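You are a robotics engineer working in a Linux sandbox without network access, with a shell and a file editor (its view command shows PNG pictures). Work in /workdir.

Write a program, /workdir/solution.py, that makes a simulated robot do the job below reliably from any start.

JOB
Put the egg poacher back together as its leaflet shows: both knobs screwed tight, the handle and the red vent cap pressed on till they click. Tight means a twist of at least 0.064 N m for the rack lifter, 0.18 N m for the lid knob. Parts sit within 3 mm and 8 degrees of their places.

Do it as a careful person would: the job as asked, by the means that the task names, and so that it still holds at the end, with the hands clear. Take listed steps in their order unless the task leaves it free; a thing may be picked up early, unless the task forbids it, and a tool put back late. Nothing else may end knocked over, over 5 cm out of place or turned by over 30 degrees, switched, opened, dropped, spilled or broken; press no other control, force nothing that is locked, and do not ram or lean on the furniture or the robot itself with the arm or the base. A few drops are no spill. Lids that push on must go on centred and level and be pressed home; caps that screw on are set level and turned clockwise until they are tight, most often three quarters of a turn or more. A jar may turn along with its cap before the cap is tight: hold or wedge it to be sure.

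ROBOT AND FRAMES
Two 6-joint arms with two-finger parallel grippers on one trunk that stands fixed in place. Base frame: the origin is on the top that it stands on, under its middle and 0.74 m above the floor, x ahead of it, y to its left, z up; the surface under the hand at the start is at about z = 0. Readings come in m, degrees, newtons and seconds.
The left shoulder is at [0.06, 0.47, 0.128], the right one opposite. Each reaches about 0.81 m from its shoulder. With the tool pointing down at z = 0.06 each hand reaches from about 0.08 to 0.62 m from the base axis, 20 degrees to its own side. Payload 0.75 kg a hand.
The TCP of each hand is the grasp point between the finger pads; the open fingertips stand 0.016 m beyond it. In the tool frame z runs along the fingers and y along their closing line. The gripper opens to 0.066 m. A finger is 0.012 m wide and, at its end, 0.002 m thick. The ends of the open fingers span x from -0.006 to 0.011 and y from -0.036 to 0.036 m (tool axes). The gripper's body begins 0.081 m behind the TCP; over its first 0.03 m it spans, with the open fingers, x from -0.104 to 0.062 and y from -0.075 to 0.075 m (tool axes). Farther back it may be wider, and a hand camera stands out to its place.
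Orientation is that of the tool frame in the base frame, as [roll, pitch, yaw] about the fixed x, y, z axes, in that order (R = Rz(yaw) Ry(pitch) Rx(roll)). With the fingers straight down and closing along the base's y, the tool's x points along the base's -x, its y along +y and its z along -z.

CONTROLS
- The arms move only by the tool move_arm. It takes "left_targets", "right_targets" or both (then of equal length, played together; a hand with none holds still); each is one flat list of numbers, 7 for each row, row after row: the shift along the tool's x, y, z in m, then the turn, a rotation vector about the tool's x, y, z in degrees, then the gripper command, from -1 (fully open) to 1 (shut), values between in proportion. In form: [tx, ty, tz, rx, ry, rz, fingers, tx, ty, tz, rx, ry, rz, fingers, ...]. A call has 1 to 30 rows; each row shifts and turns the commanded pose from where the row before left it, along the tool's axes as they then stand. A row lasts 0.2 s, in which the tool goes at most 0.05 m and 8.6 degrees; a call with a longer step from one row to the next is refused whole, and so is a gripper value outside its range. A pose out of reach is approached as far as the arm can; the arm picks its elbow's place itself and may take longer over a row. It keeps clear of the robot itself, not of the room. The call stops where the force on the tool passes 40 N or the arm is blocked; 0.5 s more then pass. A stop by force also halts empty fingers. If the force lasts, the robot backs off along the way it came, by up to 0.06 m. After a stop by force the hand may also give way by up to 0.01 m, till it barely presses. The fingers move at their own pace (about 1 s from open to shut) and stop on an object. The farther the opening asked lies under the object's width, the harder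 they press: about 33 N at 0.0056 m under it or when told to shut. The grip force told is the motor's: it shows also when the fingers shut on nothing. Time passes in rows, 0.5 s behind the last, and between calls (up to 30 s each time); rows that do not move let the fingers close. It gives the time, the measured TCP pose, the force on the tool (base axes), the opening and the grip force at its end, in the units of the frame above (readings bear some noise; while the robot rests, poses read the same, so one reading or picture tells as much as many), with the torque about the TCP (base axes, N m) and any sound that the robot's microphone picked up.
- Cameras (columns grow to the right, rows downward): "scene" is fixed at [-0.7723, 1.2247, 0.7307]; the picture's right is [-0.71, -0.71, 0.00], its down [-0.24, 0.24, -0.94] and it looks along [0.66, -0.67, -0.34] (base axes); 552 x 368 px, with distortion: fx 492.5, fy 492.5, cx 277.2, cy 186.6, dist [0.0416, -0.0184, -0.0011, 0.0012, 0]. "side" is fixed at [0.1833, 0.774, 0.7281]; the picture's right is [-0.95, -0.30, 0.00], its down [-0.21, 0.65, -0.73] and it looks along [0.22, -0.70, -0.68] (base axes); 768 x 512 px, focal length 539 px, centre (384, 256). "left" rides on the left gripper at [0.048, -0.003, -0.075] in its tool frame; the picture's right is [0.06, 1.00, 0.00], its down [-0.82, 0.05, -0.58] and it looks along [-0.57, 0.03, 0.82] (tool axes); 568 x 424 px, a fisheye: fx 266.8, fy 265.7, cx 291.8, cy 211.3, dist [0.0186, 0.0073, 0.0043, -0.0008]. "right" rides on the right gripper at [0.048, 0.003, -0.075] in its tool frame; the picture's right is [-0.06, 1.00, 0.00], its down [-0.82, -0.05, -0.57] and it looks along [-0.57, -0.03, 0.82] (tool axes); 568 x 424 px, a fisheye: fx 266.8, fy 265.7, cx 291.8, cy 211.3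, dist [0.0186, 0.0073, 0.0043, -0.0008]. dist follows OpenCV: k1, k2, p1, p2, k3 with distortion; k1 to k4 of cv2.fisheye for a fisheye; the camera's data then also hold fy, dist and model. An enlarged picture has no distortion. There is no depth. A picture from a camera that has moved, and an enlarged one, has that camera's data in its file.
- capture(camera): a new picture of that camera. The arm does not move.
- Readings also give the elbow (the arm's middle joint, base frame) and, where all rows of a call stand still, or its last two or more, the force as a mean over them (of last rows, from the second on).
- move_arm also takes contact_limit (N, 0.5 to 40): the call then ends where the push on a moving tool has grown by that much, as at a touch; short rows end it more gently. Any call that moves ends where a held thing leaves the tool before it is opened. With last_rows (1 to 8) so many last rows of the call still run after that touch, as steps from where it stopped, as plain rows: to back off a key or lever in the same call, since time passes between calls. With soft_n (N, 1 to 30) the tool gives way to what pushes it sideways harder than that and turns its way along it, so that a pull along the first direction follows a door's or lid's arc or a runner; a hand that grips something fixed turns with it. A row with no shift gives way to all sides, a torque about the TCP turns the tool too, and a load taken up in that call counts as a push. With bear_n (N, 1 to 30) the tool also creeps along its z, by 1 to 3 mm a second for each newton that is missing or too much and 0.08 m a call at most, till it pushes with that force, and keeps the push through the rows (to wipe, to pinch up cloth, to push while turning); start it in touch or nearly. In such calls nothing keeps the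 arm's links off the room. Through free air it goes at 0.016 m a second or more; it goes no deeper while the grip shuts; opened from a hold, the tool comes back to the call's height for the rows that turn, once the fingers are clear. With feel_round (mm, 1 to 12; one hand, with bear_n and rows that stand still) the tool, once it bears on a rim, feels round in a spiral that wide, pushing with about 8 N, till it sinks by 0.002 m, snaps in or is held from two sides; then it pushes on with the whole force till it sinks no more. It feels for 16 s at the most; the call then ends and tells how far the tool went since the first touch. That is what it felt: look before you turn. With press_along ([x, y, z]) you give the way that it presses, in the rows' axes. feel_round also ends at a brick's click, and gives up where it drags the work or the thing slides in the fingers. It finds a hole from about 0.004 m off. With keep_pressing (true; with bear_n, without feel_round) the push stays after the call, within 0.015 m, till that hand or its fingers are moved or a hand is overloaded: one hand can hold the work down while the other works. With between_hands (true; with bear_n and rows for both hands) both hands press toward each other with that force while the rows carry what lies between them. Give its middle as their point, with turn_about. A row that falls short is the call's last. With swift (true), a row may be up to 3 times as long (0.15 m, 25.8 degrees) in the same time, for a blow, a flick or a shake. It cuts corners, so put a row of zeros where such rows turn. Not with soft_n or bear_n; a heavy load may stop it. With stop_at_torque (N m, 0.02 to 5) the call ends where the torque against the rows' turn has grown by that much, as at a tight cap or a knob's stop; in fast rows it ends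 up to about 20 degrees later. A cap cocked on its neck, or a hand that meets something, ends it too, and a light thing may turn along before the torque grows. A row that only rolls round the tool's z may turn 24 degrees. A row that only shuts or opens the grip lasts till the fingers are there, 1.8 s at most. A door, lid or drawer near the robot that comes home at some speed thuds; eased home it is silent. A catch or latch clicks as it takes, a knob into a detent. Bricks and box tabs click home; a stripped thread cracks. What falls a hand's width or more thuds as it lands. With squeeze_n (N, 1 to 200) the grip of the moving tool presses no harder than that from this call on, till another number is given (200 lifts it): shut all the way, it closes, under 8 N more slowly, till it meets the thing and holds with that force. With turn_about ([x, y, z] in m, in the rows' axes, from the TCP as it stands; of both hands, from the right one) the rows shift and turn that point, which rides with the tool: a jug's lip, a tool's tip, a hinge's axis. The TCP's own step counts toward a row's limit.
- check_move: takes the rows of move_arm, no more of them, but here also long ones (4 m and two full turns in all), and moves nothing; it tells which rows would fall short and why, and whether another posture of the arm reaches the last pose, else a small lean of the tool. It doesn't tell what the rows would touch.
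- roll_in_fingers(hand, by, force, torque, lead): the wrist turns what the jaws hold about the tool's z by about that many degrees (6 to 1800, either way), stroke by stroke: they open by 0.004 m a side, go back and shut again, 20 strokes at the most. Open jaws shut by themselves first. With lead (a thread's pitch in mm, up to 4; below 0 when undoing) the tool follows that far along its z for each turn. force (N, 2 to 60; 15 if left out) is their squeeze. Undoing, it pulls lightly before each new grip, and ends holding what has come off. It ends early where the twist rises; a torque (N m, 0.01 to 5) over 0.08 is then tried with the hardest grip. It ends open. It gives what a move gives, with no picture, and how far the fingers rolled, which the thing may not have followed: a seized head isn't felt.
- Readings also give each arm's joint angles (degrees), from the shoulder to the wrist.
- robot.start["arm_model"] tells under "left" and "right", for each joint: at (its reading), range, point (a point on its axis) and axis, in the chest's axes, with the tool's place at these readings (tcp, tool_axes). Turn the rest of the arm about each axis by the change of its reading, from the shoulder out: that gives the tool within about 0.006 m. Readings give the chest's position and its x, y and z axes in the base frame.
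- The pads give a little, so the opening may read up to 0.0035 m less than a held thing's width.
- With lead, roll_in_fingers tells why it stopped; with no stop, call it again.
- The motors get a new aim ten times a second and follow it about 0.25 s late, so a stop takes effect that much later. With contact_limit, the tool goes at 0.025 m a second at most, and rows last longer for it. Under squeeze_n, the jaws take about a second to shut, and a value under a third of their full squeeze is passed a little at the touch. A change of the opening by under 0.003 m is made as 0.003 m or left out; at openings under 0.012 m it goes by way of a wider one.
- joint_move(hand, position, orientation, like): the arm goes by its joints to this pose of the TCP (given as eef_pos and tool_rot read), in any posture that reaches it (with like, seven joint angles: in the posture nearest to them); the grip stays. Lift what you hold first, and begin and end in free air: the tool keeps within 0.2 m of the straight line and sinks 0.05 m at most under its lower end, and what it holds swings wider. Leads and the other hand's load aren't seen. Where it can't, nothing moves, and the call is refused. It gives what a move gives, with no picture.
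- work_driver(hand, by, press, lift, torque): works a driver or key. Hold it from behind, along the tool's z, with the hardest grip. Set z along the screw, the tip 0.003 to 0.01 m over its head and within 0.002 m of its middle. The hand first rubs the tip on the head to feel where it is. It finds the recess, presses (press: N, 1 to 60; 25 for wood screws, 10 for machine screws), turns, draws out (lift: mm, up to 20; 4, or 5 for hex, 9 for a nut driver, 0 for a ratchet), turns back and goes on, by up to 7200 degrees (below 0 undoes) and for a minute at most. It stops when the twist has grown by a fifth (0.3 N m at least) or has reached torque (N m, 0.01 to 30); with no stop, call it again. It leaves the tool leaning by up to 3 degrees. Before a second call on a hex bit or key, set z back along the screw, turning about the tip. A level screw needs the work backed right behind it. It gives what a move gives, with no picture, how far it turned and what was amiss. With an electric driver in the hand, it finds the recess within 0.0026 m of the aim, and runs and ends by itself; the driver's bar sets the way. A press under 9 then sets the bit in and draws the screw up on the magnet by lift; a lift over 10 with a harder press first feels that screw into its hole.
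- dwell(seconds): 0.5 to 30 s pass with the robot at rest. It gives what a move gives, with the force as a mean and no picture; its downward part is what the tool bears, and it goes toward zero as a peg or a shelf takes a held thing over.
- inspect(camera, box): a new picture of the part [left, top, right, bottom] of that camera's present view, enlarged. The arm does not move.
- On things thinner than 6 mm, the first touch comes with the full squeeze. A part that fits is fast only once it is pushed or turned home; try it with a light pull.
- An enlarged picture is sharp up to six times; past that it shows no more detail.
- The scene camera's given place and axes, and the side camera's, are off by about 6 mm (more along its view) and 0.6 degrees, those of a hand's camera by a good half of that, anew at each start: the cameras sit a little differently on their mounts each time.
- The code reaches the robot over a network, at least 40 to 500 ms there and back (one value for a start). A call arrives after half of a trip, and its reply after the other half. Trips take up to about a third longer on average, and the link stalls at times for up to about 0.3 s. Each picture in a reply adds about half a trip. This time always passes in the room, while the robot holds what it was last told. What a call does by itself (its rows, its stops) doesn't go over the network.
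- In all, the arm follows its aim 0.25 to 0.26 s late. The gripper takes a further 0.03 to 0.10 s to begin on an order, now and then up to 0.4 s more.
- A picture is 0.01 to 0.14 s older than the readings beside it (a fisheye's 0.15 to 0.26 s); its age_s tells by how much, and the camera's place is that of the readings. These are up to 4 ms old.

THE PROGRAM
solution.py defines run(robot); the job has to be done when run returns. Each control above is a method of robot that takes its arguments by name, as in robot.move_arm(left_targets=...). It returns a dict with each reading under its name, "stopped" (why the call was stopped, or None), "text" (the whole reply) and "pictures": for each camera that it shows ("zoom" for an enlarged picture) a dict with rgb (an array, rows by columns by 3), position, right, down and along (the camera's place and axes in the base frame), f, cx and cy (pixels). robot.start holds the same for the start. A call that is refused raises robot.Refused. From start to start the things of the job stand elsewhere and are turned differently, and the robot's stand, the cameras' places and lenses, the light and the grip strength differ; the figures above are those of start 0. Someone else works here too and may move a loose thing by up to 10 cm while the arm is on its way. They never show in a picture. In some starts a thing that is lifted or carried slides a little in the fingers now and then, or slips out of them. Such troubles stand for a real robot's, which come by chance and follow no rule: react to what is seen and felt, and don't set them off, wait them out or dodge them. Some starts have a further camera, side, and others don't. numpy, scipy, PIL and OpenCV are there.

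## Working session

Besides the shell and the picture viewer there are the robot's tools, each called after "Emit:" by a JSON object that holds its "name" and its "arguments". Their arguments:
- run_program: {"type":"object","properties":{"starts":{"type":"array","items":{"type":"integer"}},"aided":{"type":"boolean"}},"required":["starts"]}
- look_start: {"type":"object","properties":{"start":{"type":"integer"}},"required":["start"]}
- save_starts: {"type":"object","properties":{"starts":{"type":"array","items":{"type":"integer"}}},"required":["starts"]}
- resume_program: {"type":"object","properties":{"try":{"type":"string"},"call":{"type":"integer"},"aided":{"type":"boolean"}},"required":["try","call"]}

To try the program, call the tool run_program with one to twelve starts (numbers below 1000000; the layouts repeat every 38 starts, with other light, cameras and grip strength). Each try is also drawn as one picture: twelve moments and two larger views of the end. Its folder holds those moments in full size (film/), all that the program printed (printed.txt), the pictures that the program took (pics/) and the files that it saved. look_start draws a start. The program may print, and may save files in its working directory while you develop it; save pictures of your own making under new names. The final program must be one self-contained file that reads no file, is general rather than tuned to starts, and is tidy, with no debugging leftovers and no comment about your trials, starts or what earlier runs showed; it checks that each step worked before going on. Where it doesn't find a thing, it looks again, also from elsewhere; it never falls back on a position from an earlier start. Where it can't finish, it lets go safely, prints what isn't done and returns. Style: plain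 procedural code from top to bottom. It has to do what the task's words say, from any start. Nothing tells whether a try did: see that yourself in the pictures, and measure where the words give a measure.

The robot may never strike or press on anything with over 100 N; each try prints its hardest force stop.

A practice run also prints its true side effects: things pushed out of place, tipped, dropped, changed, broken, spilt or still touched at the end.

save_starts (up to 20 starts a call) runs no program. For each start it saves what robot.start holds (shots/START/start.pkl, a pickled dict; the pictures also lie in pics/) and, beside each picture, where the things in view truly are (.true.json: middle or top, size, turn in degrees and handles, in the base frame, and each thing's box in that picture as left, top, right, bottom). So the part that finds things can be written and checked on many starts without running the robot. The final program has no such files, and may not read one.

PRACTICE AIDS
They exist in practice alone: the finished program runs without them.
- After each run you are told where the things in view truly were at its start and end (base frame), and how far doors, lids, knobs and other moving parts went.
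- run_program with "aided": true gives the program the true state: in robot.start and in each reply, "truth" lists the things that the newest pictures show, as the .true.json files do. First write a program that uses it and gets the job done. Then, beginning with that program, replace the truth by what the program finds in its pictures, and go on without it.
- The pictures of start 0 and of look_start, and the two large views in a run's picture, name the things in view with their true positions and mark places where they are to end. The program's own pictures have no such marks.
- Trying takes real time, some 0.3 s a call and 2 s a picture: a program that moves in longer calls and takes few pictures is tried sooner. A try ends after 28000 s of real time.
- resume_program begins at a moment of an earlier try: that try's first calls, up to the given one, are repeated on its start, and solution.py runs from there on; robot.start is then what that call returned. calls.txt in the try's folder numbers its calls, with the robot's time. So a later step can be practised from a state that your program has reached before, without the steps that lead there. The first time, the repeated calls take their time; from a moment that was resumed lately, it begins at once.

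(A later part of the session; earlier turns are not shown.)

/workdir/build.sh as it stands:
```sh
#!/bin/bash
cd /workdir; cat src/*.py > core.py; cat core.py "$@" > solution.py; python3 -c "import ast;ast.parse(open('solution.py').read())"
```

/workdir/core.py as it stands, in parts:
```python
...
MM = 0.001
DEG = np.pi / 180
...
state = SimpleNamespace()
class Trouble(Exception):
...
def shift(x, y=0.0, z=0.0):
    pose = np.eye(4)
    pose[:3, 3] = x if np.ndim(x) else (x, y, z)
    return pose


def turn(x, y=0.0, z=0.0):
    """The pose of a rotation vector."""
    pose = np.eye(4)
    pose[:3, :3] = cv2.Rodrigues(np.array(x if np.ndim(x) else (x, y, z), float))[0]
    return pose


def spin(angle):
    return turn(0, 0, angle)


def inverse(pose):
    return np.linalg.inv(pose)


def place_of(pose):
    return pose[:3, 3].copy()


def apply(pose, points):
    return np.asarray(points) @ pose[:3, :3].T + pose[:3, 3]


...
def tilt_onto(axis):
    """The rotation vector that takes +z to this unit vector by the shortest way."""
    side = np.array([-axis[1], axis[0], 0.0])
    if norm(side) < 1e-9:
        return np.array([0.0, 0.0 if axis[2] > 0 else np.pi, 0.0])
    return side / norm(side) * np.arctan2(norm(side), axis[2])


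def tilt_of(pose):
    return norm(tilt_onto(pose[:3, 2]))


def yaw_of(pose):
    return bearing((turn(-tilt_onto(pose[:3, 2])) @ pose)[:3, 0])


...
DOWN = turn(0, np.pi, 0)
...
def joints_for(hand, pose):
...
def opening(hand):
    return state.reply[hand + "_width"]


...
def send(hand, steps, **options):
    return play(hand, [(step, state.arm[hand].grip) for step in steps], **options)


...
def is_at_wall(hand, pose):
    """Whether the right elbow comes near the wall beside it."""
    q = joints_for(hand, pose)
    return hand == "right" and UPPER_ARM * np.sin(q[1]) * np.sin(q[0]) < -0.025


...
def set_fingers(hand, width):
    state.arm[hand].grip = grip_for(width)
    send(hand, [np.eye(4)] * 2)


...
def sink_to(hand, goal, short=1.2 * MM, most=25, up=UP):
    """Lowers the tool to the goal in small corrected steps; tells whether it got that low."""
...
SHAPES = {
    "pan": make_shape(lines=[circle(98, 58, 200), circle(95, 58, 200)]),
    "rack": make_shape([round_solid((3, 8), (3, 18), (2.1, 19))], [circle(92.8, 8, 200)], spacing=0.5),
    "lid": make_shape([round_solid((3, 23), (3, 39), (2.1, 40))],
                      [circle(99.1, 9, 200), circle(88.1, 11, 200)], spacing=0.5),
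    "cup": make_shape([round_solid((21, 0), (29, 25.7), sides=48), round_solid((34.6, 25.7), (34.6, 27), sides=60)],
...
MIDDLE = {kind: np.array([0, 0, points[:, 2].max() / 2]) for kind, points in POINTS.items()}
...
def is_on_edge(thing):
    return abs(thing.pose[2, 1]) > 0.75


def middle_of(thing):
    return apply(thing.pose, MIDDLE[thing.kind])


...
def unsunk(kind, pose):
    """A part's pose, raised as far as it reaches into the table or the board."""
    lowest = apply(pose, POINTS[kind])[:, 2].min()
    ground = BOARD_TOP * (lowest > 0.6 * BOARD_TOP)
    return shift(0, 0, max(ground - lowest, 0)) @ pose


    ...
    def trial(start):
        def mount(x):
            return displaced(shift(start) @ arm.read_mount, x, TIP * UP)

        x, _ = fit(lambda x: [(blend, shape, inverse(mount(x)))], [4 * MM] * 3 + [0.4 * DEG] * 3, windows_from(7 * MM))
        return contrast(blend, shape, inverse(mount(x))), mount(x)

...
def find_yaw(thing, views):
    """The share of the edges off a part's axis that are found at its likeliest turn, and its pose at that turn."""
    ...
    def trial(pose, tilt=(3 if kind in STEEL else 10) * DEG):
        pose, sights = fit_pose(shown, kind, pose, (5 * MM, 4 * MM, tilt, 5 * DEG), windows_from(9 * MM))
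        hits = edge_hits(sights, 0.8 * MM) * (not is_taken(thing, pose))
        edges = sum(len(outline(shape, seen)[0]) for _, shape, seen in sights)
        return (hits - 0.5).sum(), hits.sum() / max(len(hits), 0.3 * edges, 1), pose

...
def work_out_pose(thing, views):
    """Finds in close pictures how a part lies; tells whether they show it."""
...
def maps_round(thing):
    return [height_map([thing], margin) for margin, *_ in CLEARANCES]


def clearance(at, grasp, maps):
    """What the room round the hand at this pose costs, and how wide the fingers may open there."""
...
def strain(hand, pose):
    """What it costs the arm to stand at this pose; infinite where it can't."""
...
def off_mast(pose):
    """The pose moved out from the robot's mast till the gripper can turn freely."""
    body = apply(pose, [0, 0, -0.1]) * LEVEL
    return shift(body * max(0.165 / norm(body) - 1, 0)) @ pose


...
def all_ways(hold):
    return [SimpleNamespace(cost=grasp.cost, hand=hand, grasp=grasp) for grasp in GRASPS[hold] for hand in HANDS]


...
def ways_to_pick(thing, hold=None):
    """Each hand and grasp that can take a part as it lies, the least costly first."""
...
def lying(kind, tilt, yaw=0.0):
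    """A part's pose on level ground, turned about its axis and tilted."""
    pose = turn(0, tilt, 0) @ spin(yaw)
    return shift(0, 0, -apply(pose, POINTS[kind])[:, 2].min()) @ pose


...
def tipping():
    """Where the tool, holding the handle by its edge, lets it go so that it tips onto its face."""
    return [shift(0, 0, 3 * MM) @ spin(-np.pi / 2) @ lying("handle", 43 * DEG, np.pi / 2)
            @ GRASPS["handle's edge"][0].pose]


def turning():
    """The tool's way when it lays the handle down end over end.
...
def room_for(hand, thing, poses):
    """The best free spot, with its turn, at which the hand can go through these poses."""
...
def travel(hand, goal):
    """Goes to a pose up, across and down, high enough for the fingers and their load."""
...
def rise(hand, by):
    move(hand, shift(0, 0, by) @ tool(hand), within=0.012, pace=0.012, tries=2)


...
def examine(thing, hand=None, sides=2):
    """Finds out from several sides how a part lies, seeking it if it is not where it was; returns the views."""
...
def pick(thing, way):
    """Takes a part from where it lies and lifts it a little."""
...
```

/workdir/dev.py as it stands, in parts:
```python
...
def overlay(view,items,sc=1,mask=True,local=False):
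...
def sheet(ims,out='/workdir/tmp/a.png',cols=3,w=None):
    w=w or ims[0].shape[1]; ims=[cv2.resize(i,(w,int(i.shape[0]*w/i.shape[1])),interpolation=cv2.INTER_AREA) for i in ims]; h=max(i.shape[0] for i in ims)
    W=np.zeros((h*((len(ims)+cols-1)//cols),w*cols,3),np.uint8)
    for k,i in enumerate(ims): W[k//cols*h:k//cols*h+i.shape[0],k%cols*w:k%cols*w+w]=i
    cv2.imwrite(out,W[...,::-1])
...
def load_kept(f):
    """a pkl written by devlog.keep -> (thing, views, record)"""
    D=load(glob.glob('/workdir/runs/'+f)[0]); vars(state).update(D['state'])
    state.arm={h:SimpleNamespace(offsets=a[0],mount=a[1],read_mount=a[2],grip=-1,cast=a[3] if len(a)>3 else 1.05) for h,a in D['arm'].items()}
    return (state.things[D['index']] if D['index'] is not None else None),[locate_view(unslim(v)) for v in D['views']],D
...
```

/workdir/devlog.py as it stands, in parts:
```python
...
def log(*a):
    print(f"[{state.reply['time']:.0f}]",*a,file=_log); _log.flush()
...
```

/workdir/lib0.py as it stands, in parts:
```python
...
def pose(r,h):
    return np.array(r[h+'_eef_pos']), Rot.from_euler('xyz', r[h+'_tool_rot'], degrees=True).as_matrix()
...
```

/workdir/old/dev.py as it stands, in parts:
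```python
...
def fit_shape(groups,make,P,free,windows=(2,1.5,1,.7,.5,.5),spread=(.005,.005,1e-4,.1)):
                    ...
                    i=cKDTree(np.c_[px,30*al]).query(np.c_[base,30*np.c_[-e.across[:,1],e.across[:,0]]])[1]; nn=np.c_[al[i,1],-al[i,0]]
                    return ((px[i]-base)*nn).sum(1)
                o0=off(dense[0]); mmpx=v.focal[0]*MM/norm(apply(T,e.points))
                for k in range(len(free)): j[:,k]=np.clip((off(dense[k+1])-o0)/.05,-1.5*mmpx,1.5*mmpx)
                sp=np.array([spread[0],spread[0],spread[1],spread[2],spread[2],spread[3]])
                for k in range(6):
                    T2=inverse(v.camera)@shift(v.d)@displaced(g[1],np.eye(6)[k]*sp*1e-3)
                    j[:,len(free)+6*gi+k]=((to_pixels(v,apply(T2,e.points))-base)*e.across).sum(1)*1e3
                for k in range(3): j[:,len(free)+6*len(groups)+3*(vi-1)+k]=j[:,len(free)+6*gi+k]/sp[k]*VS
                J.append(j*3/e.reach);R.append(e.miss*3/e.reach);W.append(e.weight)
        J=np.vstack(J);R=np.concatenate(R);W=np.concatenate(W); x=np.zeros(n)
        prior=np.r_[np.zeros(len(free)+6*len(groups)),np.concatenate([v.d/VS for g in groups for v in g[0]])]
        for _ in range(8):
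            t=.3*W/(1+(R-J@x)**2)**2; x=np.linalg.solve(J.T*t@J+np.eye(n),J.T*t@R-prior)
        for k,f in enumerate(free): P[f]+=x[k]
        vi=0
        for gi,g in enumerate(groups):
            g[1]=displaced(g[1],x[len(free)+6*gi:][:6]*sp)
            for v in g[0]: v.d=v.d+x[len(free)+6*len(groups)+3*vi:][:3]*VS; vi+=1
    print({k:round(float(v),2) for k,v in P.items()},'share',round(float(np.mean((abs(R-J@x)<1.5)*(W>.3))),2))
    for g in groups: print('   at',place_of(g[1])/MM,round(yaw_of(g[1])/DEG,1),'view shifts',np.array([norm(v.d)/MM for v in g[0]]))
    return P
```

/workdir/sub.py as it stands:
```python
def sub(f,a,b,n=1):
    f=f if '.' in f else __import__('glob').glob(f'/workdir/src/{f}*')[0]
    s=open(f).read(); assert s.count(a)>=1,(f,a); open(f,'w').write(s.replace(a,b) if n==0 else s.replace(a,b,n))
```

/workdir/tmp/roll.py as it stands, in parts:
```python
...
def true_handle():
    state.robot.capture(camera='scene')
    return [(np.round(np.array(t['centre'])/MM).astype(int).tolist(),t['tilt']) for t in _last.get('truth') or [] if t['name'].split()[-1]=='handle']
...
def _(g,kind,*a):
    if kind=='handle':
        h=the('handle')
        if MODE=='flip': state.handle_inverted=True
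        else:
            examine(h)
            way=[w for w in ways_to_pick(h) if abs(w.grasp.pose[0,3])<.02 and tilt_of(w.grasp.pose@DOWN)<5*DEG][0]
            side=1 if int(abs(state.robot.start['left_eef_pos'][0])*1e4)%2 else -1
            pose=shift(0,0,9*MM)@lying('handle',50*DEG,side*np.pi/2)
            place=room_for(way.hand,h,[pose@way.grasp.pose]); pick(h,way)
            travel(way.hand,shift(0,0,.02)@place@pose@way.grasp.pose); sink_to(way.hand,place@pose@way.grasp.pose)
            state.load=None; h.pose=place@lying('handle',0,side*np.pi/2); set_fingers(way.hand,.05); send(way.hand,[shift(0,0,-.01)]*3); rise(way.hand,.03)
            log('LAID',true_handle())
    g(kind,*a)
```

```bash
cd /workdir && ./py - <<'EOF'
from sub import sub
sub('45','''        flips = [turn(0, np.pi, 0)] if kind in ("lifter", "knob", "cap", "cup") else []
        flips += [turn(np.copysign(np.pi / 2, -pose[2, 1]), 0, 0)] if kind == "handle" else []
''','''        flips = (0, np.pi) if kind in ("lifter", "knob", "cap", "cup") else (0,)
''')
sub('45','''        return [trial(pose)] + [trial(pose @ about @ flip @ inverse(about)) for flip in flips]''','''        return [trial(pose @ about @ turn(0, flip, 0) @ inverse(about)) for flip in flips]''')
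sub('45','''        if upright_share > 0.85 * share:
''','''        # The handle's outline hardly shows a roll, but where its length is level it lies flat.
        if upright_share > (0.5 if kind == "handle" and abs(pose[2, 0]) < 0.05 else 0.85) * share:
''')
EOF
./build.sh && cat > tmp/hroll.py <<'EOF'
from dev import *
import re
cases="""041_start25/050 041_start25/056 041_start25/062 044_start45/018 060_start75/018 061_start113/018 061_start79/024 061_start83/021 077_start204/023 078_start14/027 078_start2/022 078_start7/018 078_start7/022 077_start204/046 077_start1/040 077_start5/052""".split()
for c in cases:
    th,V,D=load_kept(c+'_exam_handle.pkl')
    g=core.likeliest_pose; out={}
    def lp(*a): r=g(*a); out['s']=r[1]; return r
    core.likeliest_pose=lp
    ok=work_out_pose(th,V); core.likeliest_pose=g
    k=find_yaw(th,V)[0]
    t=[t for t in D['truth'] or [] if t['name'].endswith('handle')]
    print(c,ok,round(out['s'],2),'key',round(k,2),place_of(th.pose)/MM,tilt_onto(th.pose[:3,2])/DEG,round(yaw_of(th.pose)/DEG,1),(np.array(t[0]['centre'])-middle_of(th))/MM if t else '',flush=True)
EOF
./py tmp/hroll.py
```

```text
041_start25/050 True 0.7 key 0.93 [ 453.85 -355.35   12.63] [-0.05  0.04  0.  ] -132.9 [ 2.14 -2.65 -0.43]
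041_start25/056 True 0.76 key 0.94 [ 451.69 -354.28   12.18] [-0.05  0.04  0.  ] -132.9 [ 2.31 -2.73  0.02]
041_start25/062 True 0.78 key 0.94 [ 449.73 -353.63   12.25] [-0.06  0.05  0.  ] -132.8 [ 2.27 -2.38 -0.05]
044_start45/018 True 0.77 key 0.97 [ 467.79 -246.35   15.34] [-0.08 -0.05  0.  ] -44.0 [ 4.21 -3.66 -3.14]
060_start75/018 True 0.6 key 0.89 [ 443.42 -318.13   12.51] [-0.03  0.03  0.  ] -137.4 [ 6.57 -1.88 -0.31]
061_start113/018 True 0.69 key 0.96 [ 442.78 -317.08   12.54] [-0.02  0.02  0.  ] -137.4 [ 7.22 -2.92 -0.34]
061_start79/024 True 0.79 key 0.93 [ 481.46 -288.34   13.33] [-0.07  0.02  0.  ] 87.3 [ 2.54 -0.67 -1.13]
061_start83/021 True 0.75 key 0.95 [ 467.87 -247.28   14.77] [-0.07 -0.04  0.  ] -44.1 [ 4.13 -2.73 -2.57]
077_start204/023 True 0.88 key 0.91 [ 465.34 -336.75   12.08] [0.06 0.03 0.  ] -73.7 [ 4.66 -2.24  0.12]
078_start14/027 True 0.69 key 0.85 [ 259.87 -210.8    12.01] [-0.  0.  0.] -165.2 [ 5.13 -0.2   0.19]
078_start2/022 True 0.68 key 0.83 [ 271.99 -226.75   12.36] [ 0.02 -0.06  0.  ] -165.6 [ 2.02  1.75 -0.16]
078_start7/018 True 0.69 key 0.89 [ 467.35 -246.9    15.  ] [-0.05 -0.04  0.  ] -44.1 [ 4.65 -3.11 -2.8 ]
078_start7/022 True 0.81 key 0.92 [ 445.72 -315.21   14.02] [ 0.09 -0.04  0.  ] -120.6 [ 4.29 -2.78 -1.82]
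077_start204/046 True 0.81 key 0.87 [ 377.73 -197.62   42.17] [6.2  0.36 0.  ] -86.3 [ 6.21 -1.43  1.08]
077_start1/040 True 0.94 key 0.93 [ 387.65 -197.06   43.11] [6.48 0.47 0.  ] -82.3 [-4.72 -4.94  0.14]
077_start5/052 True 0.88 key 0.99 [ 380.01 -202.48   44.78] [7.42 1.06 0.  ] -86.8 [-6.18 -5.38 -2.51]
```

```bash
cd /workdir && cat > tmp/hroll2.py <<'EOF'
from dev import *
ims=[]
for c in ('060_start75/018','078_start2/022'):
    th,V,D=load_kept(c+'_exam_handle.pkl'); work_out_pose(th,V)
    for v in V:
        im=overlay(v,[(SHAPES['handle'],th.pose)],sc=2,mask=False); ims.append(np.clip(im.astype(float)**0.8*3,0,255).astype(np.uint8))
sheet(ims,cols=2,w=800)
EOF
./py tmp/hroll2.py
```

```text
(no output)
```

View /workdir/tmp/a.png

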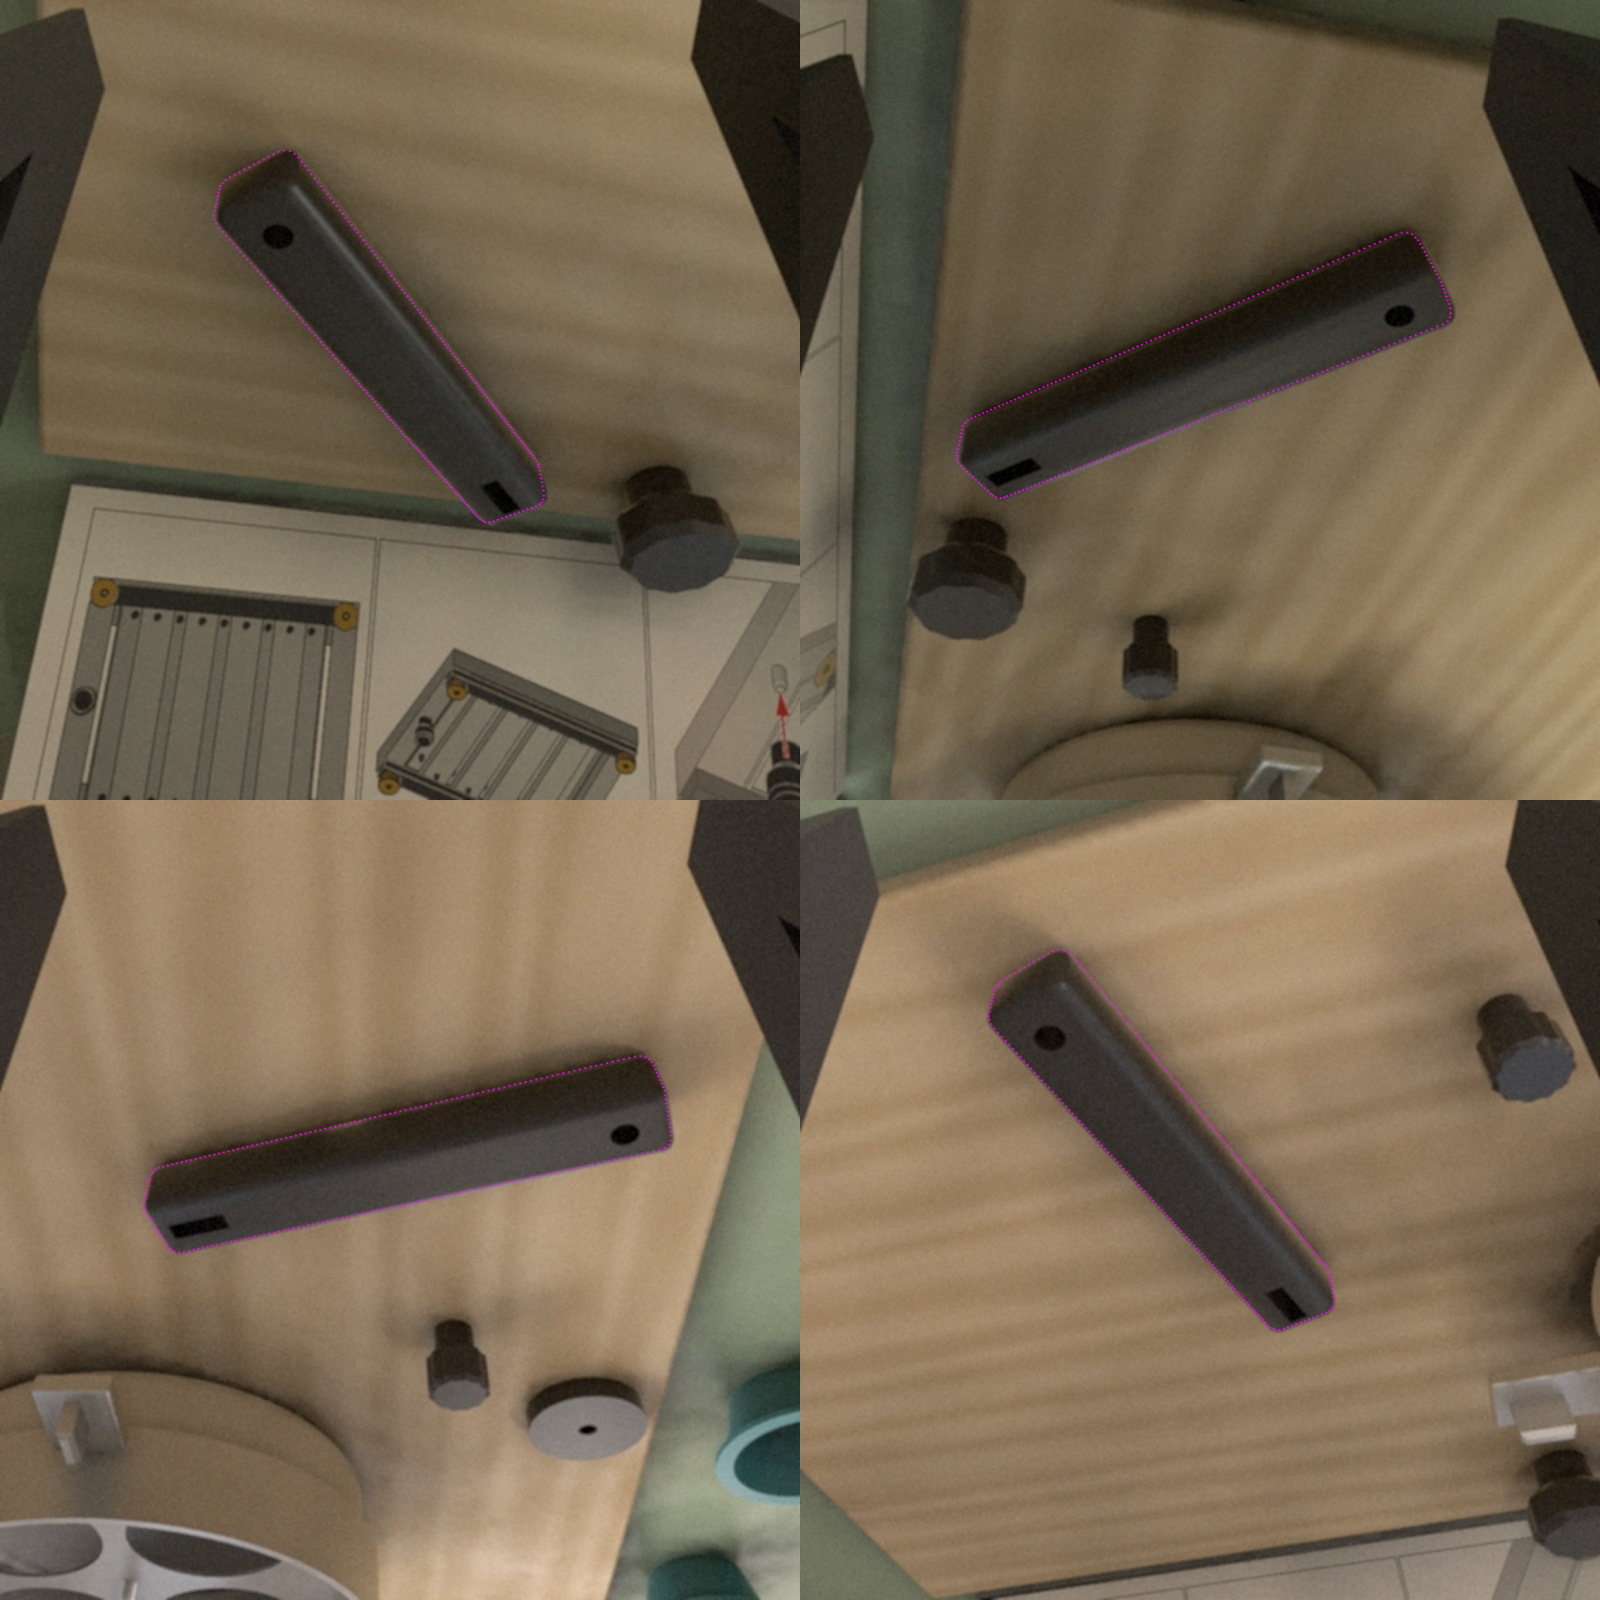

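```bash
cd /workdir && ./py - <<'EOF'
from sub import sub
sub('45','''    if tilt_of(pose) < 35 * DEG:
        _, upright_share, upright = trial(shift(apply(pose, middle)) @ spin(yaw_of(pose)) @ shift(-middle), 0.1 * DEG)
        # The handle's outline hardly shows a roll, but where its length is level it lies flat.
        if upright_share > (0.5 if kind == "handle" and abs(pose[2, 0]) < 0.05 else 0.85) * share:
            return upright, upright_share
    return pose, share
''','''    _, upright_share, upright = trial(shift(apply(pose, middle)) @ spin(yaw_of(pose)) @ shift(-middle), 0.1 * DEG)
    if tilt_of(pose) < 35 * DEG and upright_share > 0.85 * share:
        return upright, upright_share
    # The handle's outline hardly shows how it is rolled; where its length is level, it is taken to lie flat.
    return upright if kind == "handle" and abs(pose[2, 0]) < 0.05 else pose, share
''')
sub('25','''    """A part; its base is the part that it has been fitted to."""
    return SimpleNamespace(kind=kind, pose=pose, base=None)
''','''    """A part; its base is the part that it has been fitted to.

    Whether the handle lies on its side or upside down is found by touch.
    """
    return SimpleNamespace(kind=kind, pose=pose, base=None, on_side=False, inverted=False)
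''')
sub('25','''def is_on_edge(thing):
    return abs(thing.pose[2, 1]) > 0.75


''','')
sub('40','''state.working, state.heard, state.handle_inverted = None, "", False''','''state.working, state.heard = None, ""''')
sub('60','''    set_fingers(hand, 0)
    if not max(grasp.width''','''    set_fingers(hand, 0)
    thing.on_side = thing.kind == "handle" and abs(opening(hand) - 0.016) < 2 * MM
    if not max(grasp.width''')
sub('60','''    hold, poses = ("handle's edge", tipping()) if is_on_edge(thing) else ("handle's end", turning())
''','''    hold, poses = ("handle's edge", tipping()) if thing.on_side else ("handle's end", turning())
    if thing.on_side:
        rolled = spin(yaw_of(thing.pose)) @ turn(np.pi / 2, 0, 0)
        thing.pose = unsunk("handle", shift(middle_of(thing)) @ rolled @ shift(-MIDDLE["handle"]))
''')
sub('60','''    state.handle_inverted = False
''','''    thing.on_side = thing.inverted = False
''')
sub('70','''state.handle_inverted = thing.kind == "handle"''','''thing.inverted = thing.kind == "handle"''')
sub('70','''    if thing.kind == "handle" and (state.handle_inverted or is_on_edge(thing)):''','''    if thing.on_side or thing.inverted:''')
EOF
grep -n "handle_inverted\|is_on_edge" src/*.py; sed -n '/^def roll_over/,/^def free_the_hand/p' src/60_handle.py
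```

```text
def roll_over(thing):
    """Tips the handle flat if it lies on its side, else turns it upside down."""
    hold, poses = ("handle's edge", tipping()) if thing.on_side else ("handle's end", turning())
    if thing.on_side:
        rolled = spin(yaw_of(thing.pose)) @ turn(np.pi / 2, 0, 0)
        thing.pose = unsunk("handle", shift(middle_of(thing)) @ rolled @ shift(-MIDDLE["handle"]))
    ways = ways_to_pick(thing, hold)
    if not ways:
        make_way(thing, all_ways(hold))
        return
    hand = ways[0].hand
    place = room_for(hand, thing, poses)
    pick(thing, ways[0])
    travel(hand, shift(0, 0, 0.02) @ place @ poses[0])
    sink_to(hand, place @ poses[0])
    thing.on_side = thing.inverted = False
    send(hand, [inverse(here) @ there for here, there in zip(poses, poses[1:])])
    sink_to(hand, place @ poses[-1], short=3 * MM)
    relax(hand)
    state.load, thing.pose = None, place
    set_fingers(hand, state.grasp.width + 0.014)
    send(hand, [shift(0, 0, -0.01)] * 3)
    rise(hand, 0.03)
    examine(the("pan"), hand)


def free_the_hand():
```

```bash
cd /workdir && ./py - <<'EOF'
from sub import sub
sub('60','abs(opening(hand) - 0.016) < 2 * MM','abs(opening(hand) - 0.017) < 3 * MM')
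EOF
./build.sh && cat > tmp/r5.py <<'EOF'
from dev import *
th,V,D=load_kept('077_start5/023_exam_handle.pkl'); work_out_pose(th,V); maps=maps_round(th)
for dz,p in ((0,th.pose),(1,shift(.2687,-.1926,.032)@spin(75*DEG)@shift(-.0335,0,-.02))):
  print(place_of(p),yaw_of(p)/DEG)
  for w in all_ways("handle's end"):
    at=p@w.grasp.pose
    print(w.hand,place_of(at)/MM,strain(w.hand,at),strain(w.hand,off_mast(shift(0,0,.04)@at)),joints_for(w.hand,at)/DEG,clearance(at,w.grasp,maps),is_at_wall(w.hand,at))
EOF
./py tmp/r5.py
```

```text
[ 0.26 -0.23  0.01] 74.54175046682337
right [ 240.79 -289.98   34.82] 7.189237716312635 inf [  23.34   -3.67  146.41   68.56   30.24 -110.38] (0, 0.038) False
left [ 240.79 -289.98   34.82] inf inf [ -80.36   85.39    0.66   18.55  126.75 -148.12] (0, 0.038) False
right [ 274.49 -168.11   34.74] inf inf [ 59.45  46.56  72.14  -9.08  97.28 166.69] (inf, None) False
left [ 274.49 -168.11   34.74] 1.3812520799983214 2.360148230332248 [-64.72  67.23  32.79 -29.09  53.98  52.62] (inf, None) False
[ 0.26 -0.22  0.01] 75.0
right [ 243.67 -286.03   33.09] 6.587216081677861 3.767294706688563 [  23.97   -2.2   145.64   69.85   29.89 -111.69] (0, 0.038) False
left [ 243.67 -286.03   33.09] inf inf [ -80.08   85.5     0.66   18.45  126.73 -148.36] (0, 0.038) False
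right [ 276.39 -163.89   33.09] inf inf [ 59.62  47.44  70.85  -9.27  97.61 166.37] (inf, None) False
left [ 276.39 -163.89   33.09] 0.9108960365503577 1.682550716494612 [-64.45  66.15  35.2  -29.45  52.74  53.22] (inf, None) False
```

```bash
cd /workdir && python3 - <<'EOF'
s=open('tmp/roll.py').read()
s=s.replace("is_on_edge(thing)","thing.on_side").replace("state.handle_inverted=True","h.inverted=True")
old=s[s.index("            examine(h)\n"):s.index("    g(kind,*a)")]
new='''          for k in range(3):
            examine(h)
            way=[w for w in ways_to_pick(h) if abs(w.grasp.pose[0,3])<.02 and tilt_of(w.grasp.pose@DOWN)<5*DEG][0]
            side=1 if int(abs(state.robot.start['left_eef_pos'][0])*1e4)%2 else -1
            pose=shift(0,0,(16+3*k)*MM)@lying('handle',(66+2*k)*DEG,side*np.pi/2)
            place=room_for(way.hand,h,[pose@way.grasp.pose]); pick(h,way)
            travel(way.hand,shift(0,0,.02)@place@pose@way.grasp.pose); sink_to(way.hand,place@pose@way.grasp.pose)
            state.load=None; h.pose=place@lying('handle',0,side*np.pi/2); set_fingers(way.hand,.03); send(way.hand,[shift(0,0,-.01)]*3); rise(way.hand,.03)
            t=true_handle(); log('LAID',t)
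            if not t or 60<t[0][1]<120: break
'''
s=s.replace(old,new)
open('tmp/roll.py','w').write(s)
EOF
./build.sh devlog.py tmp/roll.py && echo ok
```

```text
ok
```

Emit:
{"name": "run_program", "arguments": {"starts": [7,9,14], "aided": true}}

```text
start 7: the program ran to its end; ended at 524 s after 329 calls; force stops 0; side effects: none; picture: runs/079_start7/film.png
truly, at the start (base frame, m): poacher pan middle [0.405, -0.001, 0.041], turned -90.0 degrees; poacher rack middle [0.275, -0.25, 0.022], turned -90.0 degrees; poaching cup middle [0.15, 0.346, 0.022], turned 11.0 degrees; poaching cup middle [0.235, 0.213, 0.034], turned -125.0 degrees; poaching cup middle [0.235, 0.111, 0.034], turned -65.0 degrees; poaching cup middle [0.122, -0.028, 0.022], turned -25.0 degrees; poacher lid middle [0.41, 0.25, 0.032], turned -90.0 degrees; finger guard middle [0.109, 0.148, 0.004], turned 57.0 degrees; rack lifter middle [0.416, -0.158, 0.024], turned -136.0 degrees; lid knob middle [0.49, -0.13, 0.027], turned -90.0 degrees; vent cap middle [0.271, 0.384, 0.02], turned -3.0 degrees; poacher handle middle [0.472, -0.25, 0.021], turned -44.0 degrees; poacher board middle [0.35, 0.015, 0.006], turned -90.0 degrees; grease filter leaflet middle [0.644, -0.205, 0.133], turned -90.0 degrees; egg poacher leaflet middle [0.644, 0.235, 0.133], turned -90.0 degrees
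truly, at the end (base frame, m): poacher pan middle [0.358, -0.025, 0.041], turned -86.0 degrees; poacher rack middle [0.356, -0.009, 0.05], turned -85.0 degrees; poaching cup middle [0.15, 0.346, 0.022], turned 11.0 degrees; poaching cup middle [0.235, 0.213, 0.034], turned -125.0 degrees; poaching cup middle [0.235, 0.111, 0.034], turned -65.0 degrees; poaching cup middle [0.122, -0.028, 0.022], turned -25.0 degrees; poacher lid middle [0.41, 0.25, 0.032], turned -90.0 degrees; finger guard middle [0.109, 0.148, 0.004], turned 57.0 degrees; rack lifter middle [0.416, -0.158, 0.024], turned -136.0 degrees; lid knob middle [0.49, -0.13, 0.027], turned -90.0 degrees; vent cap middle [0.271, 0.384, 0.02], turned -3.0 degrees; poacher handle middle [0.369, -0.188, 0.057], turned -87.0 degrees; egg poacher leaflet middle [0.644, 0.235, 0.133], turned -90.0 degrees; grease filter leaflet middle [0.644, -0.205, 0.133], turned -90.0 degrees
fitting the handle: the handle is no longer where it was
The egg poacher is put together.

start 9: the program ran to its end; ended at 456 s after 334 calls; force stops 0; side effects: none; picture: runs/079_start9/film.png
truly, at the start (base frame, m): poacher pan middle [0.405, -0.051, 0.041], turned -90.0 degrees; poacher rack middle [0.275, -0.3, 0.022], turned -90.0 degrees; poaching cup middle [0.207, 0.311, 0.034], turned -25.0 degrees; poaching cup middle [0.235, 0.163, 0.034], turned -125.0 degrees; poaching cup middle [0.129, -0.006, 0.022], turned -78.0 degrees; poaching cup middle [0.235, -0.041, 0.034], turned -100.0 degrees; poacher lid middle [0.41, 0.2, 0.032], turned -90.0 degrees; finger guard middle [0.205, -0.13, 0.016], turned -90.0 degrees; rack lifter middle [0.11, -0.179, 0.012], turned 179.0 degrees; lid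 knob middle [0.424, -0.27, 0.027], turned 125.0 degrees; vent cap middle [0.287, 0.356, 0.02], turned -125.0 degrees; poacher handle middle [0.48, -0.311, 0.021], turned -90.0 degrees; poacher board middle [0.35, -0.035, 0.006], turned -90.0 degrees; egg poacher leaflet middle [0.644, 0.185, 0.133], turned -90.0 degrees; grease filter leaflet middle [0.644, -0.255, 0.133], turned -90.0 degrees
truly, at the end (base frame, m): poacher pan middle [0.395, -0.058, 0.041], turned -87.0 degrees; poacher rack middle [0.396, -0.044, 0.05], turned -87.0 degrees; poaching cup middle [0.207, 0.311, 0.034], turned -25.0 degrees; poaching cup middle [0.235, 0.163, 0.034], turned -125.0 degrees; poaching cup middle [0.129, -0.006, 0.022], turned -78.0 degrees; poaching cup middle [0.235, -0.041, 0.034], turned -100.0 degrees; poacher lid middle [0.41, 0.2, 0.032], turned -90.0 degrees; finger guard middle [0.205, -0.13, 0.016], turned -90.0 degrees; rack lifter middle [0.11, -0.179, 0.012], turned 179.0 degrees; lid knob middle [0.389, -0.361, 0.027], turned 109.0 degrees; vent cap middle [0.287, 0.356, 0.02], turned -125.0 degrees; poacher handle middle [0.403, -0.22, 0.057], turned -87.0 degrees; grease filter leaflet middle [0.644, -0.255, 0.133], turned -90.0 degrees; egg poacher leaflet middle [0.644, 0.185, 0.133], turned -90.0 degrees; poacher board middle [0.35, -0.035, 0.006], turned -90.0 degrees
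The egg poacher is put together.

start 14: the program ran to its end; ended at 871 s after 672 calls; force stops 0; side effects: none; picture: runs/079_start14/film.png
truly, at the start (base frame, m): poacher pan middle [0.405, -0.001, 0.041], turned -90.0 degrees; poacher rack middle [0.275, -0.25, 0.022], turned -90.0 degrees; poaching cup middle [0.156, 0.319, 0.028], turned -65.0 degrees; poaching cup middle [0.235, 0.213, 0.034], turned -125.0 degrees; poaching cup middle [0.122, 0.087, 0.022], turned 65.0 degrees; poaching cup middle [0.235, 0.009, 0.034], turned -100.0 degrees; poacher lid middle [0.425, 0.336, 0.032], turned 179.0 degrees; finger guard middle [0.088, -0.043, 0.004], turned -65.0 degrees; rack lifter middle [0.199, -0.131, 0.024], turned -171.0 degrees; lid knob middle [0.41, -0.182, 0.027], turned 108.0 degrees; vent cap middle [0.282, 0.468, 0.008], turned -31.0 degrees; poacher handle middle [0.47, -0.339, 0.021], turned -74.0 degrees; poacher board middle [0.35, 0.015, 0.006], turned -90.0 degrees; grease filter leaflet middle [0.644, -0.205, 0.133], turned -90.0 degrees; egg poacher leaflet middle [0.644, 0.235, 0.133], turned -90.0 degrees
truly, at the end (base frame, m): poacher pan middle [0.381, -0.039, 0.041], turned -92.0 degrees; poacher rack middle [0.381, -0.023, 0.05], turned -91.0 degrees; poaching cup middle [0.155, 0.319, 0.028], turned -65.0 degrees; poaching cup middle [0.235, 0.213, 0.034], turned -125.0 degrees; poaching cup middle [0.122, 0.087, 0.022], turned 65.0 degrees; poaching cup middle [0.235, 0.009, 0.034], turned -100.0 degrees; poacher lid middle [0.425, 0.336, 0.032], turned 180.0 degrees; finger guard middle [0.088, -0.043, 0.004], turned -65.0 degrees; rack lifter middle [0.199, -0.131, 0.024], turned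 -171.0 degrees; lid knob middle [0.461, -0.182, 0.027], turned 107.0 degrees; vent cap middle [0.282, 0.468, 0.008], turned -31.0 degrees; poacher handle middle [0.376, -0.202, 0.057], turned -92.0 degrees; egg poacher leaflet middle [0.644, 0.235, 0.133], turned -90.0 degrees; grease filter leaflet middle [0.644, -0.205, 0.133], turned -90.0 degrees; poacher board middle [0.35, 0.015, 0.006], turned -90.0 degrees
fitting the handle: the handle did not click
fitting the handle: the handle is no longer where it was
The egg poacher is put together.
```

```bash
cd /workdir && for s in 7 9 14; do echo "=== $s"; sed -n '/STEP 2/,$p' runs/079_start$s/log.txt | grep -E "LAID|ROLL|ROOM|TROUBLE|PICK h|MAKE|held h|exam handle|refit handle|snap|pop|thud|sink False|stopped" | cut -c1-190; done
```

```text
=== 7
[278] #18 exam handle True 0.87 key 0.88 [-1.   0.4  2.2] -> [ 468.  -247.    14.3] tilt[-0.1 -0.1] yaw-44.1 true[ 4 -3 -2] t0
[278] ROOM right [ 245. -180.   12.] tilt[0. 0.] yaw180.0 [0.3] [ 93.1  30.2 122.  -75.7  70.3  60.3] [ 93.1  30.2 122.  -75.7  70.3  60.3]
[278] PICK handle right cost 0.9 w0.024 [ 465.5 -244.5   34.3] tilt[-0.1 -0.1] yaw135.9v => [ 465.5 -244.5   34.3] tilt[-0.1 -0.1] yaw135.9v
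[291] #19 refit handle 0.86 [-0.5 -0.8  0.1] -> [ 467.5 -247.7   14.4] tilt[-0.2 -0.1] yaw-44.1
[308] #20 held handle 0.73 [-0.1 -0.  -0.5] [-0.4  0.1  0.1] w 0.0231 true[ 5 -3 -2] t0
[326] LAID [([211, -181, 73], 65)]
[337] #22 exam handle True 0.74 key 0.84 [-12.4 -26.6   0. ] -> [ 232.6 -206.6   12. ] tilt[-0.  0.] yaw-91.3 true[ 5 -1  0] t0
[337] PICK handle right cost 0.3 w0.024 [ 233.9 -146.1   32. ] tilt[-0.  0.] yaw88.7v => [ 356.4 -126.6   69.3] tilt[ 0.  -0.4] yaw92.9v
[345] #23 refit handle 0.00 [0. 0. 0.] -> [ 232.6 -206.6   12. ] tilt[-0.  0.] yaw-91.3
[345] TROUBLE the handle is no longer where it was [ 232.6 -146.2   81.5] tilt[-0.3  0.3] yaw88.6v F[-5.2, -9.6, -0.9] T[-0.29, 0.15, -0.02] w0.0539 
[382] #29 exam handle False 0.27 key None [0. 0. 0.] -> [ 232.6 -206.6   12. ] tilt[-0.  0.] yaw-91.3 true[ 29 -92   0] t0
[419] #34 exam handle True 0.86 key 0.95 [0.9 0.7 0.3] -> [ 258.5 -299.    12.1] tilt[-0.1  0. ] yaw-90.8 true[3 0 0] t0
[419] PICK handle right cost 0.4 w0.024 [ 259.4 -238.5   32. ] tilt[-0.1  0. ] yaw89.2v => [ 356.9 -126.4   69.2] tilt[ 0.  -0.5] yaw93.1v
[427] #35 refit handle 0.97 [-1.6 -0.3 -1. ] -> [ 256.9 -299.3   11.1] tilt[-0.2  0. ] yaw-90.9
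[447] #36 held handle 0.96 [ 0.5  0.1 -1.4] [ 0.3  0.2 -0.5] w 0.0234 true[5 1 1] t0
[453] #37 held handle 0.86 [0. 0. 0.] [-0.  0.  0.] w 0.0231 true[ 5  0 -1] t1
[464] #39 held handle 0.94 [0. 0. 0.] [-0.  0.  0.] w 0.0231 true[ 5 -1 -2] t1
[473]   sink False [ 0.1 -2.5 -7.8] 9:5 8:16
   call 300 {'bear_n': 10, 'feel_round': 3} | the right tool went since the first touch: [0.0002, -0.0009, -0.0104] / stopped in row 2 (right hand): it sank and bears again, or is held from 
   call 301 {'bear_n': 22} | heard: snap
=== 9
[205] MAKE WAY knob 0
[239]   sink False [-0.3 -0.8 -1.3] 12:5 6:5 3:5 1:11 1:16
[292] #23 exam handle True 0.83 key 0.98 [-1.5  0.5  2.2] -> [ 481.3 -310.1   14.8] tilt[-0.1  0. ] yaw-90.1 true[-1 -1 -3] t0
[292] ROOM right [ 290. -225.   12.] tilt[0. 0.] yaw180.0 [0.3] [ 83.3  25.8 131.2 -86.2  65.4  64.8] [ 83.3  25.8 131.2 -86.2  65.4  64.8]
[292] PICK handle right cost 0.4 w0.024 [ 481.3 -306.6   34.8] tilt[-0.1  0. ] yaw89.9v => [ 481.3 -306.6   34.8] tilt[-0.1  0. ] yaw89.9v
[297] #24 refit handle 0.84 [ 0.1 -0.9 -0.1] -> [ 481.4 -311.    14.7] tilt[-0.  0.] yaw-90.1
[317] #25 held handle 0.89 [-0.4  0.1 -0.4] [0.1 0.3 0.7] w 0.0229 true[-2  0 -3] t0
[333] LAID [([246, -232, 69], 65)]
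[343] #27 exam handle False 0.55 key None [0. 0. 0.] -> [ 290. -225.   12.] tilt[0. 0.] yaw-90.0 true[-22 -47   0] t0
[375] #32 exam handle True 0.97 key 0.98 [-0.2  1.4  1.4] -> [ 269.  -269.6   14.5] tilt[-0.  0.] yaw-94.3 true[-1 -2 -2] t0
[375] PICK handle right cost 0.5 w0.024 [ 273.5 -209.2   34.5] tilt[-0.  0.] yaw85.7v => [ 401.9 -159.4   70.1] tilt[-0.1 -0.1] yaw92.5v
[382] #33 refit handle 0.97 [ 0.7 -0.6 -0.6] -> [ 269.7 -270.1   14. ] tilt[-0.1  0.1] yaw-94.4
[397] #34 held handle 0.94 [ 0.1  0.1 -1.2] [ 0.   0.4 -0.3] w 0.0233 true[-2 -1 -3] t0
[403] #35 held handle 0.91 [0. 0. 0.] [-0. -0.  0.] w 0.0233 true[-2  0 -3] t1
[412] #37 held handle 0.95 [0. 0. 0.] [-0. -0.  0.] w 0.0233 true[-2  0 -3] t1
   call 308 {'bear_n': 22} | heard: snap
=== 14
[273] MAKE WAY knob 0
[357] #34 exam handle True 0.90 key 0.83 [0.  3.1 0.3] -> [ 465.8 -336.2   12. ] tilt[-0. -0.] yaw-73.7 true[ 4 -3  0] t0
[357] ROOM right [ 260. -270.   12.] tilt[0. 0.] yaw165.0 [1.1] [  88.8   25.7  131.6  -68.    73.1 -113.1] [  88.8   25.7  131.6  -68.    73.1 -113.1]
[357] PICK handle right cost 0.7 w0.024 [ 464.8 -332.8   32. ] tilt[-0. -0.] yaw106.3v => [ 464.8 -332.8   32. ] tilt[-0. -0.] yaw106.3v
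[364] #35 refit handle 0.83 [-0.4 -0.5 -1. ] -> [ 465.3 -336.7   11. ] tilt[0.1 0.1] yaw-73.7
[379] #36 held handle 0.75 [-0.4 -0.  -0.5] [-0.4  0.6  0. ] w 0.0231 true[ 5 -3  1] t0
[413]   sink False [-36.6   1.  -86.9] 73:-8 74:-7 74:-7 74:-8 75:-8 76:-9 76:-9 76:-9 77:-7 77:-9 78:-8 78:-9 79:-8 80:-7 80:-7 81:-7 82:-9 83:-5 83:-8 83:-8 84:-7 84:-9 85:-9 85:-9 87:-7
   call 331 {} | heard: thud
[417] LAID [([337, -298, 21], 180)]
[430] #38 exam handle False 0.07 key None [0. 0. 0.] -> [ 260. -270.   12.] tilt[0. 0.] yaw75.0 true[ 77 -28   0] t180
[462] #43 exam handle True 0.76 key 0.92 [-0.9  0.4  0.5] -> [ 333.2 -298.    12. ] tilt[-0. -0.] yaw108.5 true[4 0 0] t180
[462] ROOM right [ 275. -180.   12.] tilt[0. 0.] yaw180.0 [0.3] [ 87.8  31.  122.  -81.5  69.5  61. ] [ 87.8  31.  122.  -81.5  69.5  61. ]
[462] PICK handle right cost 0.5 w0.024 [ 332.1 -294.7   32. ] tilt[-0. -0.] yaw108.5v => [ 332.1 -294.7   32. ] tilt[-0. -0.] yaw108.5v
[470] #44 refit handle 0.90 [-0.4  0.2 -0.8] -> [ 332.8 -297.8   11.2] tilt[0.  0.1] yaw108.5
[483] #45 held handle 0.85 [-0.6  0.  -0.7] [-0.9  0.2  0. ] w 0.0231 true[ 5 -1  1] t180
[498] LAID [([244, -185, 72], 112)]
[508] #47 exam handle False 0.02 key None [0. 0. 0.] -> [ 275. -180.   12.] tilt[0. 0.] yaw90.0 true[-45   2   0] t180
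[535] #52 exam handle True 0.75 key 0.89 [ 0.3 -0.2  0.7] -> [ 224.9 -178.4   12.1] tilt[0.1 0. ] yaw88.6 true[5 0 0] t180
[535] PICK handle right cost 2.1 w0.024 [ 223.4 -238.9   32. ] tilt[0.1 0. ] yaw-91.4v => [ 369.6 -138.6   69. ] tilt[-0.1 -0.2] yaw90.3v
[541] #53 refit handle 0.84 [-0.8 -0.4 -1.3] -> [ 224.1 -178.8   10.8] tilt[ 0.3 -0. ] yaw88.7
[557] #54 held handle 0.80 [ 0.9 -0.  -1.3] [ 0.4  0.6 -0.6] w 0.0233 true[6 0 0] t179
[566] #55 held handle 0.78 [0. 0. 0.] [-0. -0.  0.] w 0.0233 true[6 0 0] t179
[576] #57 held handle 0.85 [0. 0. 0.] [-0. -0.  0.] w 0.0233 true[ 7 -1  0] t179
[584]   sink False [-0.4 -0.9 -5.7] 6:3 6:10 6:18
[640] TROUBLE the handle did not click [ 368.3 -135.4  108.5] tilt[1.1 0.4] yaw90.1v F[-0.4, 0.2, -5.4] T[-0.01, -0.13, -0.01] w0.0126 
[671] #63 exam handle True 0.83 key 0.46 [ 6.4  3.7 -8.2] -> [ 374.2 -197.3   39.2] tilt[ 6.9 -4.6] yaw-89.5 true[ 3 -4  3] t173
[671] ROLL False [ 374.2 -197.3   39.2] tilt[ 6.9 -4.6] yaw-89.5 [([377, -202, 51], 173)]
[671] ROOM right [ 260. -345.   12.] tilt[0. 0.] yaw15.0 [0.0, 0.0, 0.0, 0.0, 0.0, 0.0, 0.0, 0.0] [ 24.9  30.8  94.4  10.8 122.    9.5] [ 25.5  27.2 100.4   4.2  75.1   8.6]
[671] PICK handle right cost 6.2 w0.024 [ 373.4 -262.6   52.6] tilt[43.9 -3.6] yaw92.1v => [ 373.4 -262.6   52.6] tilt[43.9 -3.6] yaw92.1v
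[681] #64 refit handle 0.43 [-3.2  0.2  2.2] -> [ 371.1 -197.1   41.4] tilt[ 6.8 -4.6] yaw-89.3
[681] TROUBLE the handle is no longer where it was [ 369.4 -263.1   97.6] tilt[44.4 -3.6] yaw92.1v F[1.3, -0.2, 6.0] T[0.07, 0.22, 0.28] w0.0536 
[712] #70 exam handle True 0.85 key 0.33 [ 2.2 -1.7  1.1] -> [ 373.2 -198.8   42.6] tilt[  7.2 -13.3] yaw-89.9 true[ 6 -2  0] t173
[712] ROLL False [ 373.2 -198.8   42.6] tilt[  7.2 -13.3] yaw-89.9 [([377, -202, 51], 173)]
[712] ROOM right [ 260. -345.   12.] tilt[0. 0.] yaw15.0 [0.0, 0.0, 0.0, 0.0, 0.0, 0.0, 0.0, 0.0] [ 24.9  30.8  94.4  10.8 122.    9.5] [ 25.5  27.2 100.4   4.2  75.1   8.6]
[712] PICK handle right cost 9.6 w0.024 [ 367.4 -138.7   70.7] tilt[-30.1 -11.7] yaw-94.2v => [ 367.4 -138.7   70.7] tilt[-30.1 -11.7] yaw-94.2v
[724] #71 refit handle 0.72 [ 0.9 -1.4 -0.3] -> [ 374.2 -200.3   42.3] tilt[  7.5 -13.2] yaw-89.6
[748] #72 held handle 0.73 [1.2 0.1 1.5] [ 1.  -2.3  0.8] w 0.0233 true[6 0 0] t169
[782] ROLLED [215.1  21.8 177. ] tilt[0.1 0. ] yaw-15.4v F[-5.6, -15.8, -6.1] T[0.21, -0.12, 0.02] w0.0659  [([265, -342, 21], 0)]
[796] #76 exam handle True 0.82 key 0.86 [0.8 2.6 0.1] -> [ 260.8 -342.4   12.1] tilt[ 0.  -0.1] yaw-165.8 true[4 0 0] t0
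[796] PICK handle right cost 0.3 w0.024 [ 319.5 -327.6   32.2] tilt[ 0.  -0.1] yaw14.2v => [ 370.6 -140.7   68.9] tilt[-0.  -0.2] yaw88.4v
[801] #77 refit handle 0.90 [ 0.1  1.1 -1.4] -> [ 261.  -341.3   10.8] tilt[0.1 0.1] yaw-165.7
[816] #78 held handle 0.81 [ 0.3  0.1 -1.6] [ 0.3  0.1 -0.6] w 0.0233 true[4 0 1] t0
[822] #79 held handle 0.78 [0. 0. 0.] [ 0.  0. -0.] w 0.0233 true[ 6  0 -1] t1
[831] #81 held handle 0.83 [0. 0. 0.] [ 0.  0. -0.] w 0.0233 true[ 6 -1  0] t1
   call 645 {'bear_n': 22} | heard: snap
```

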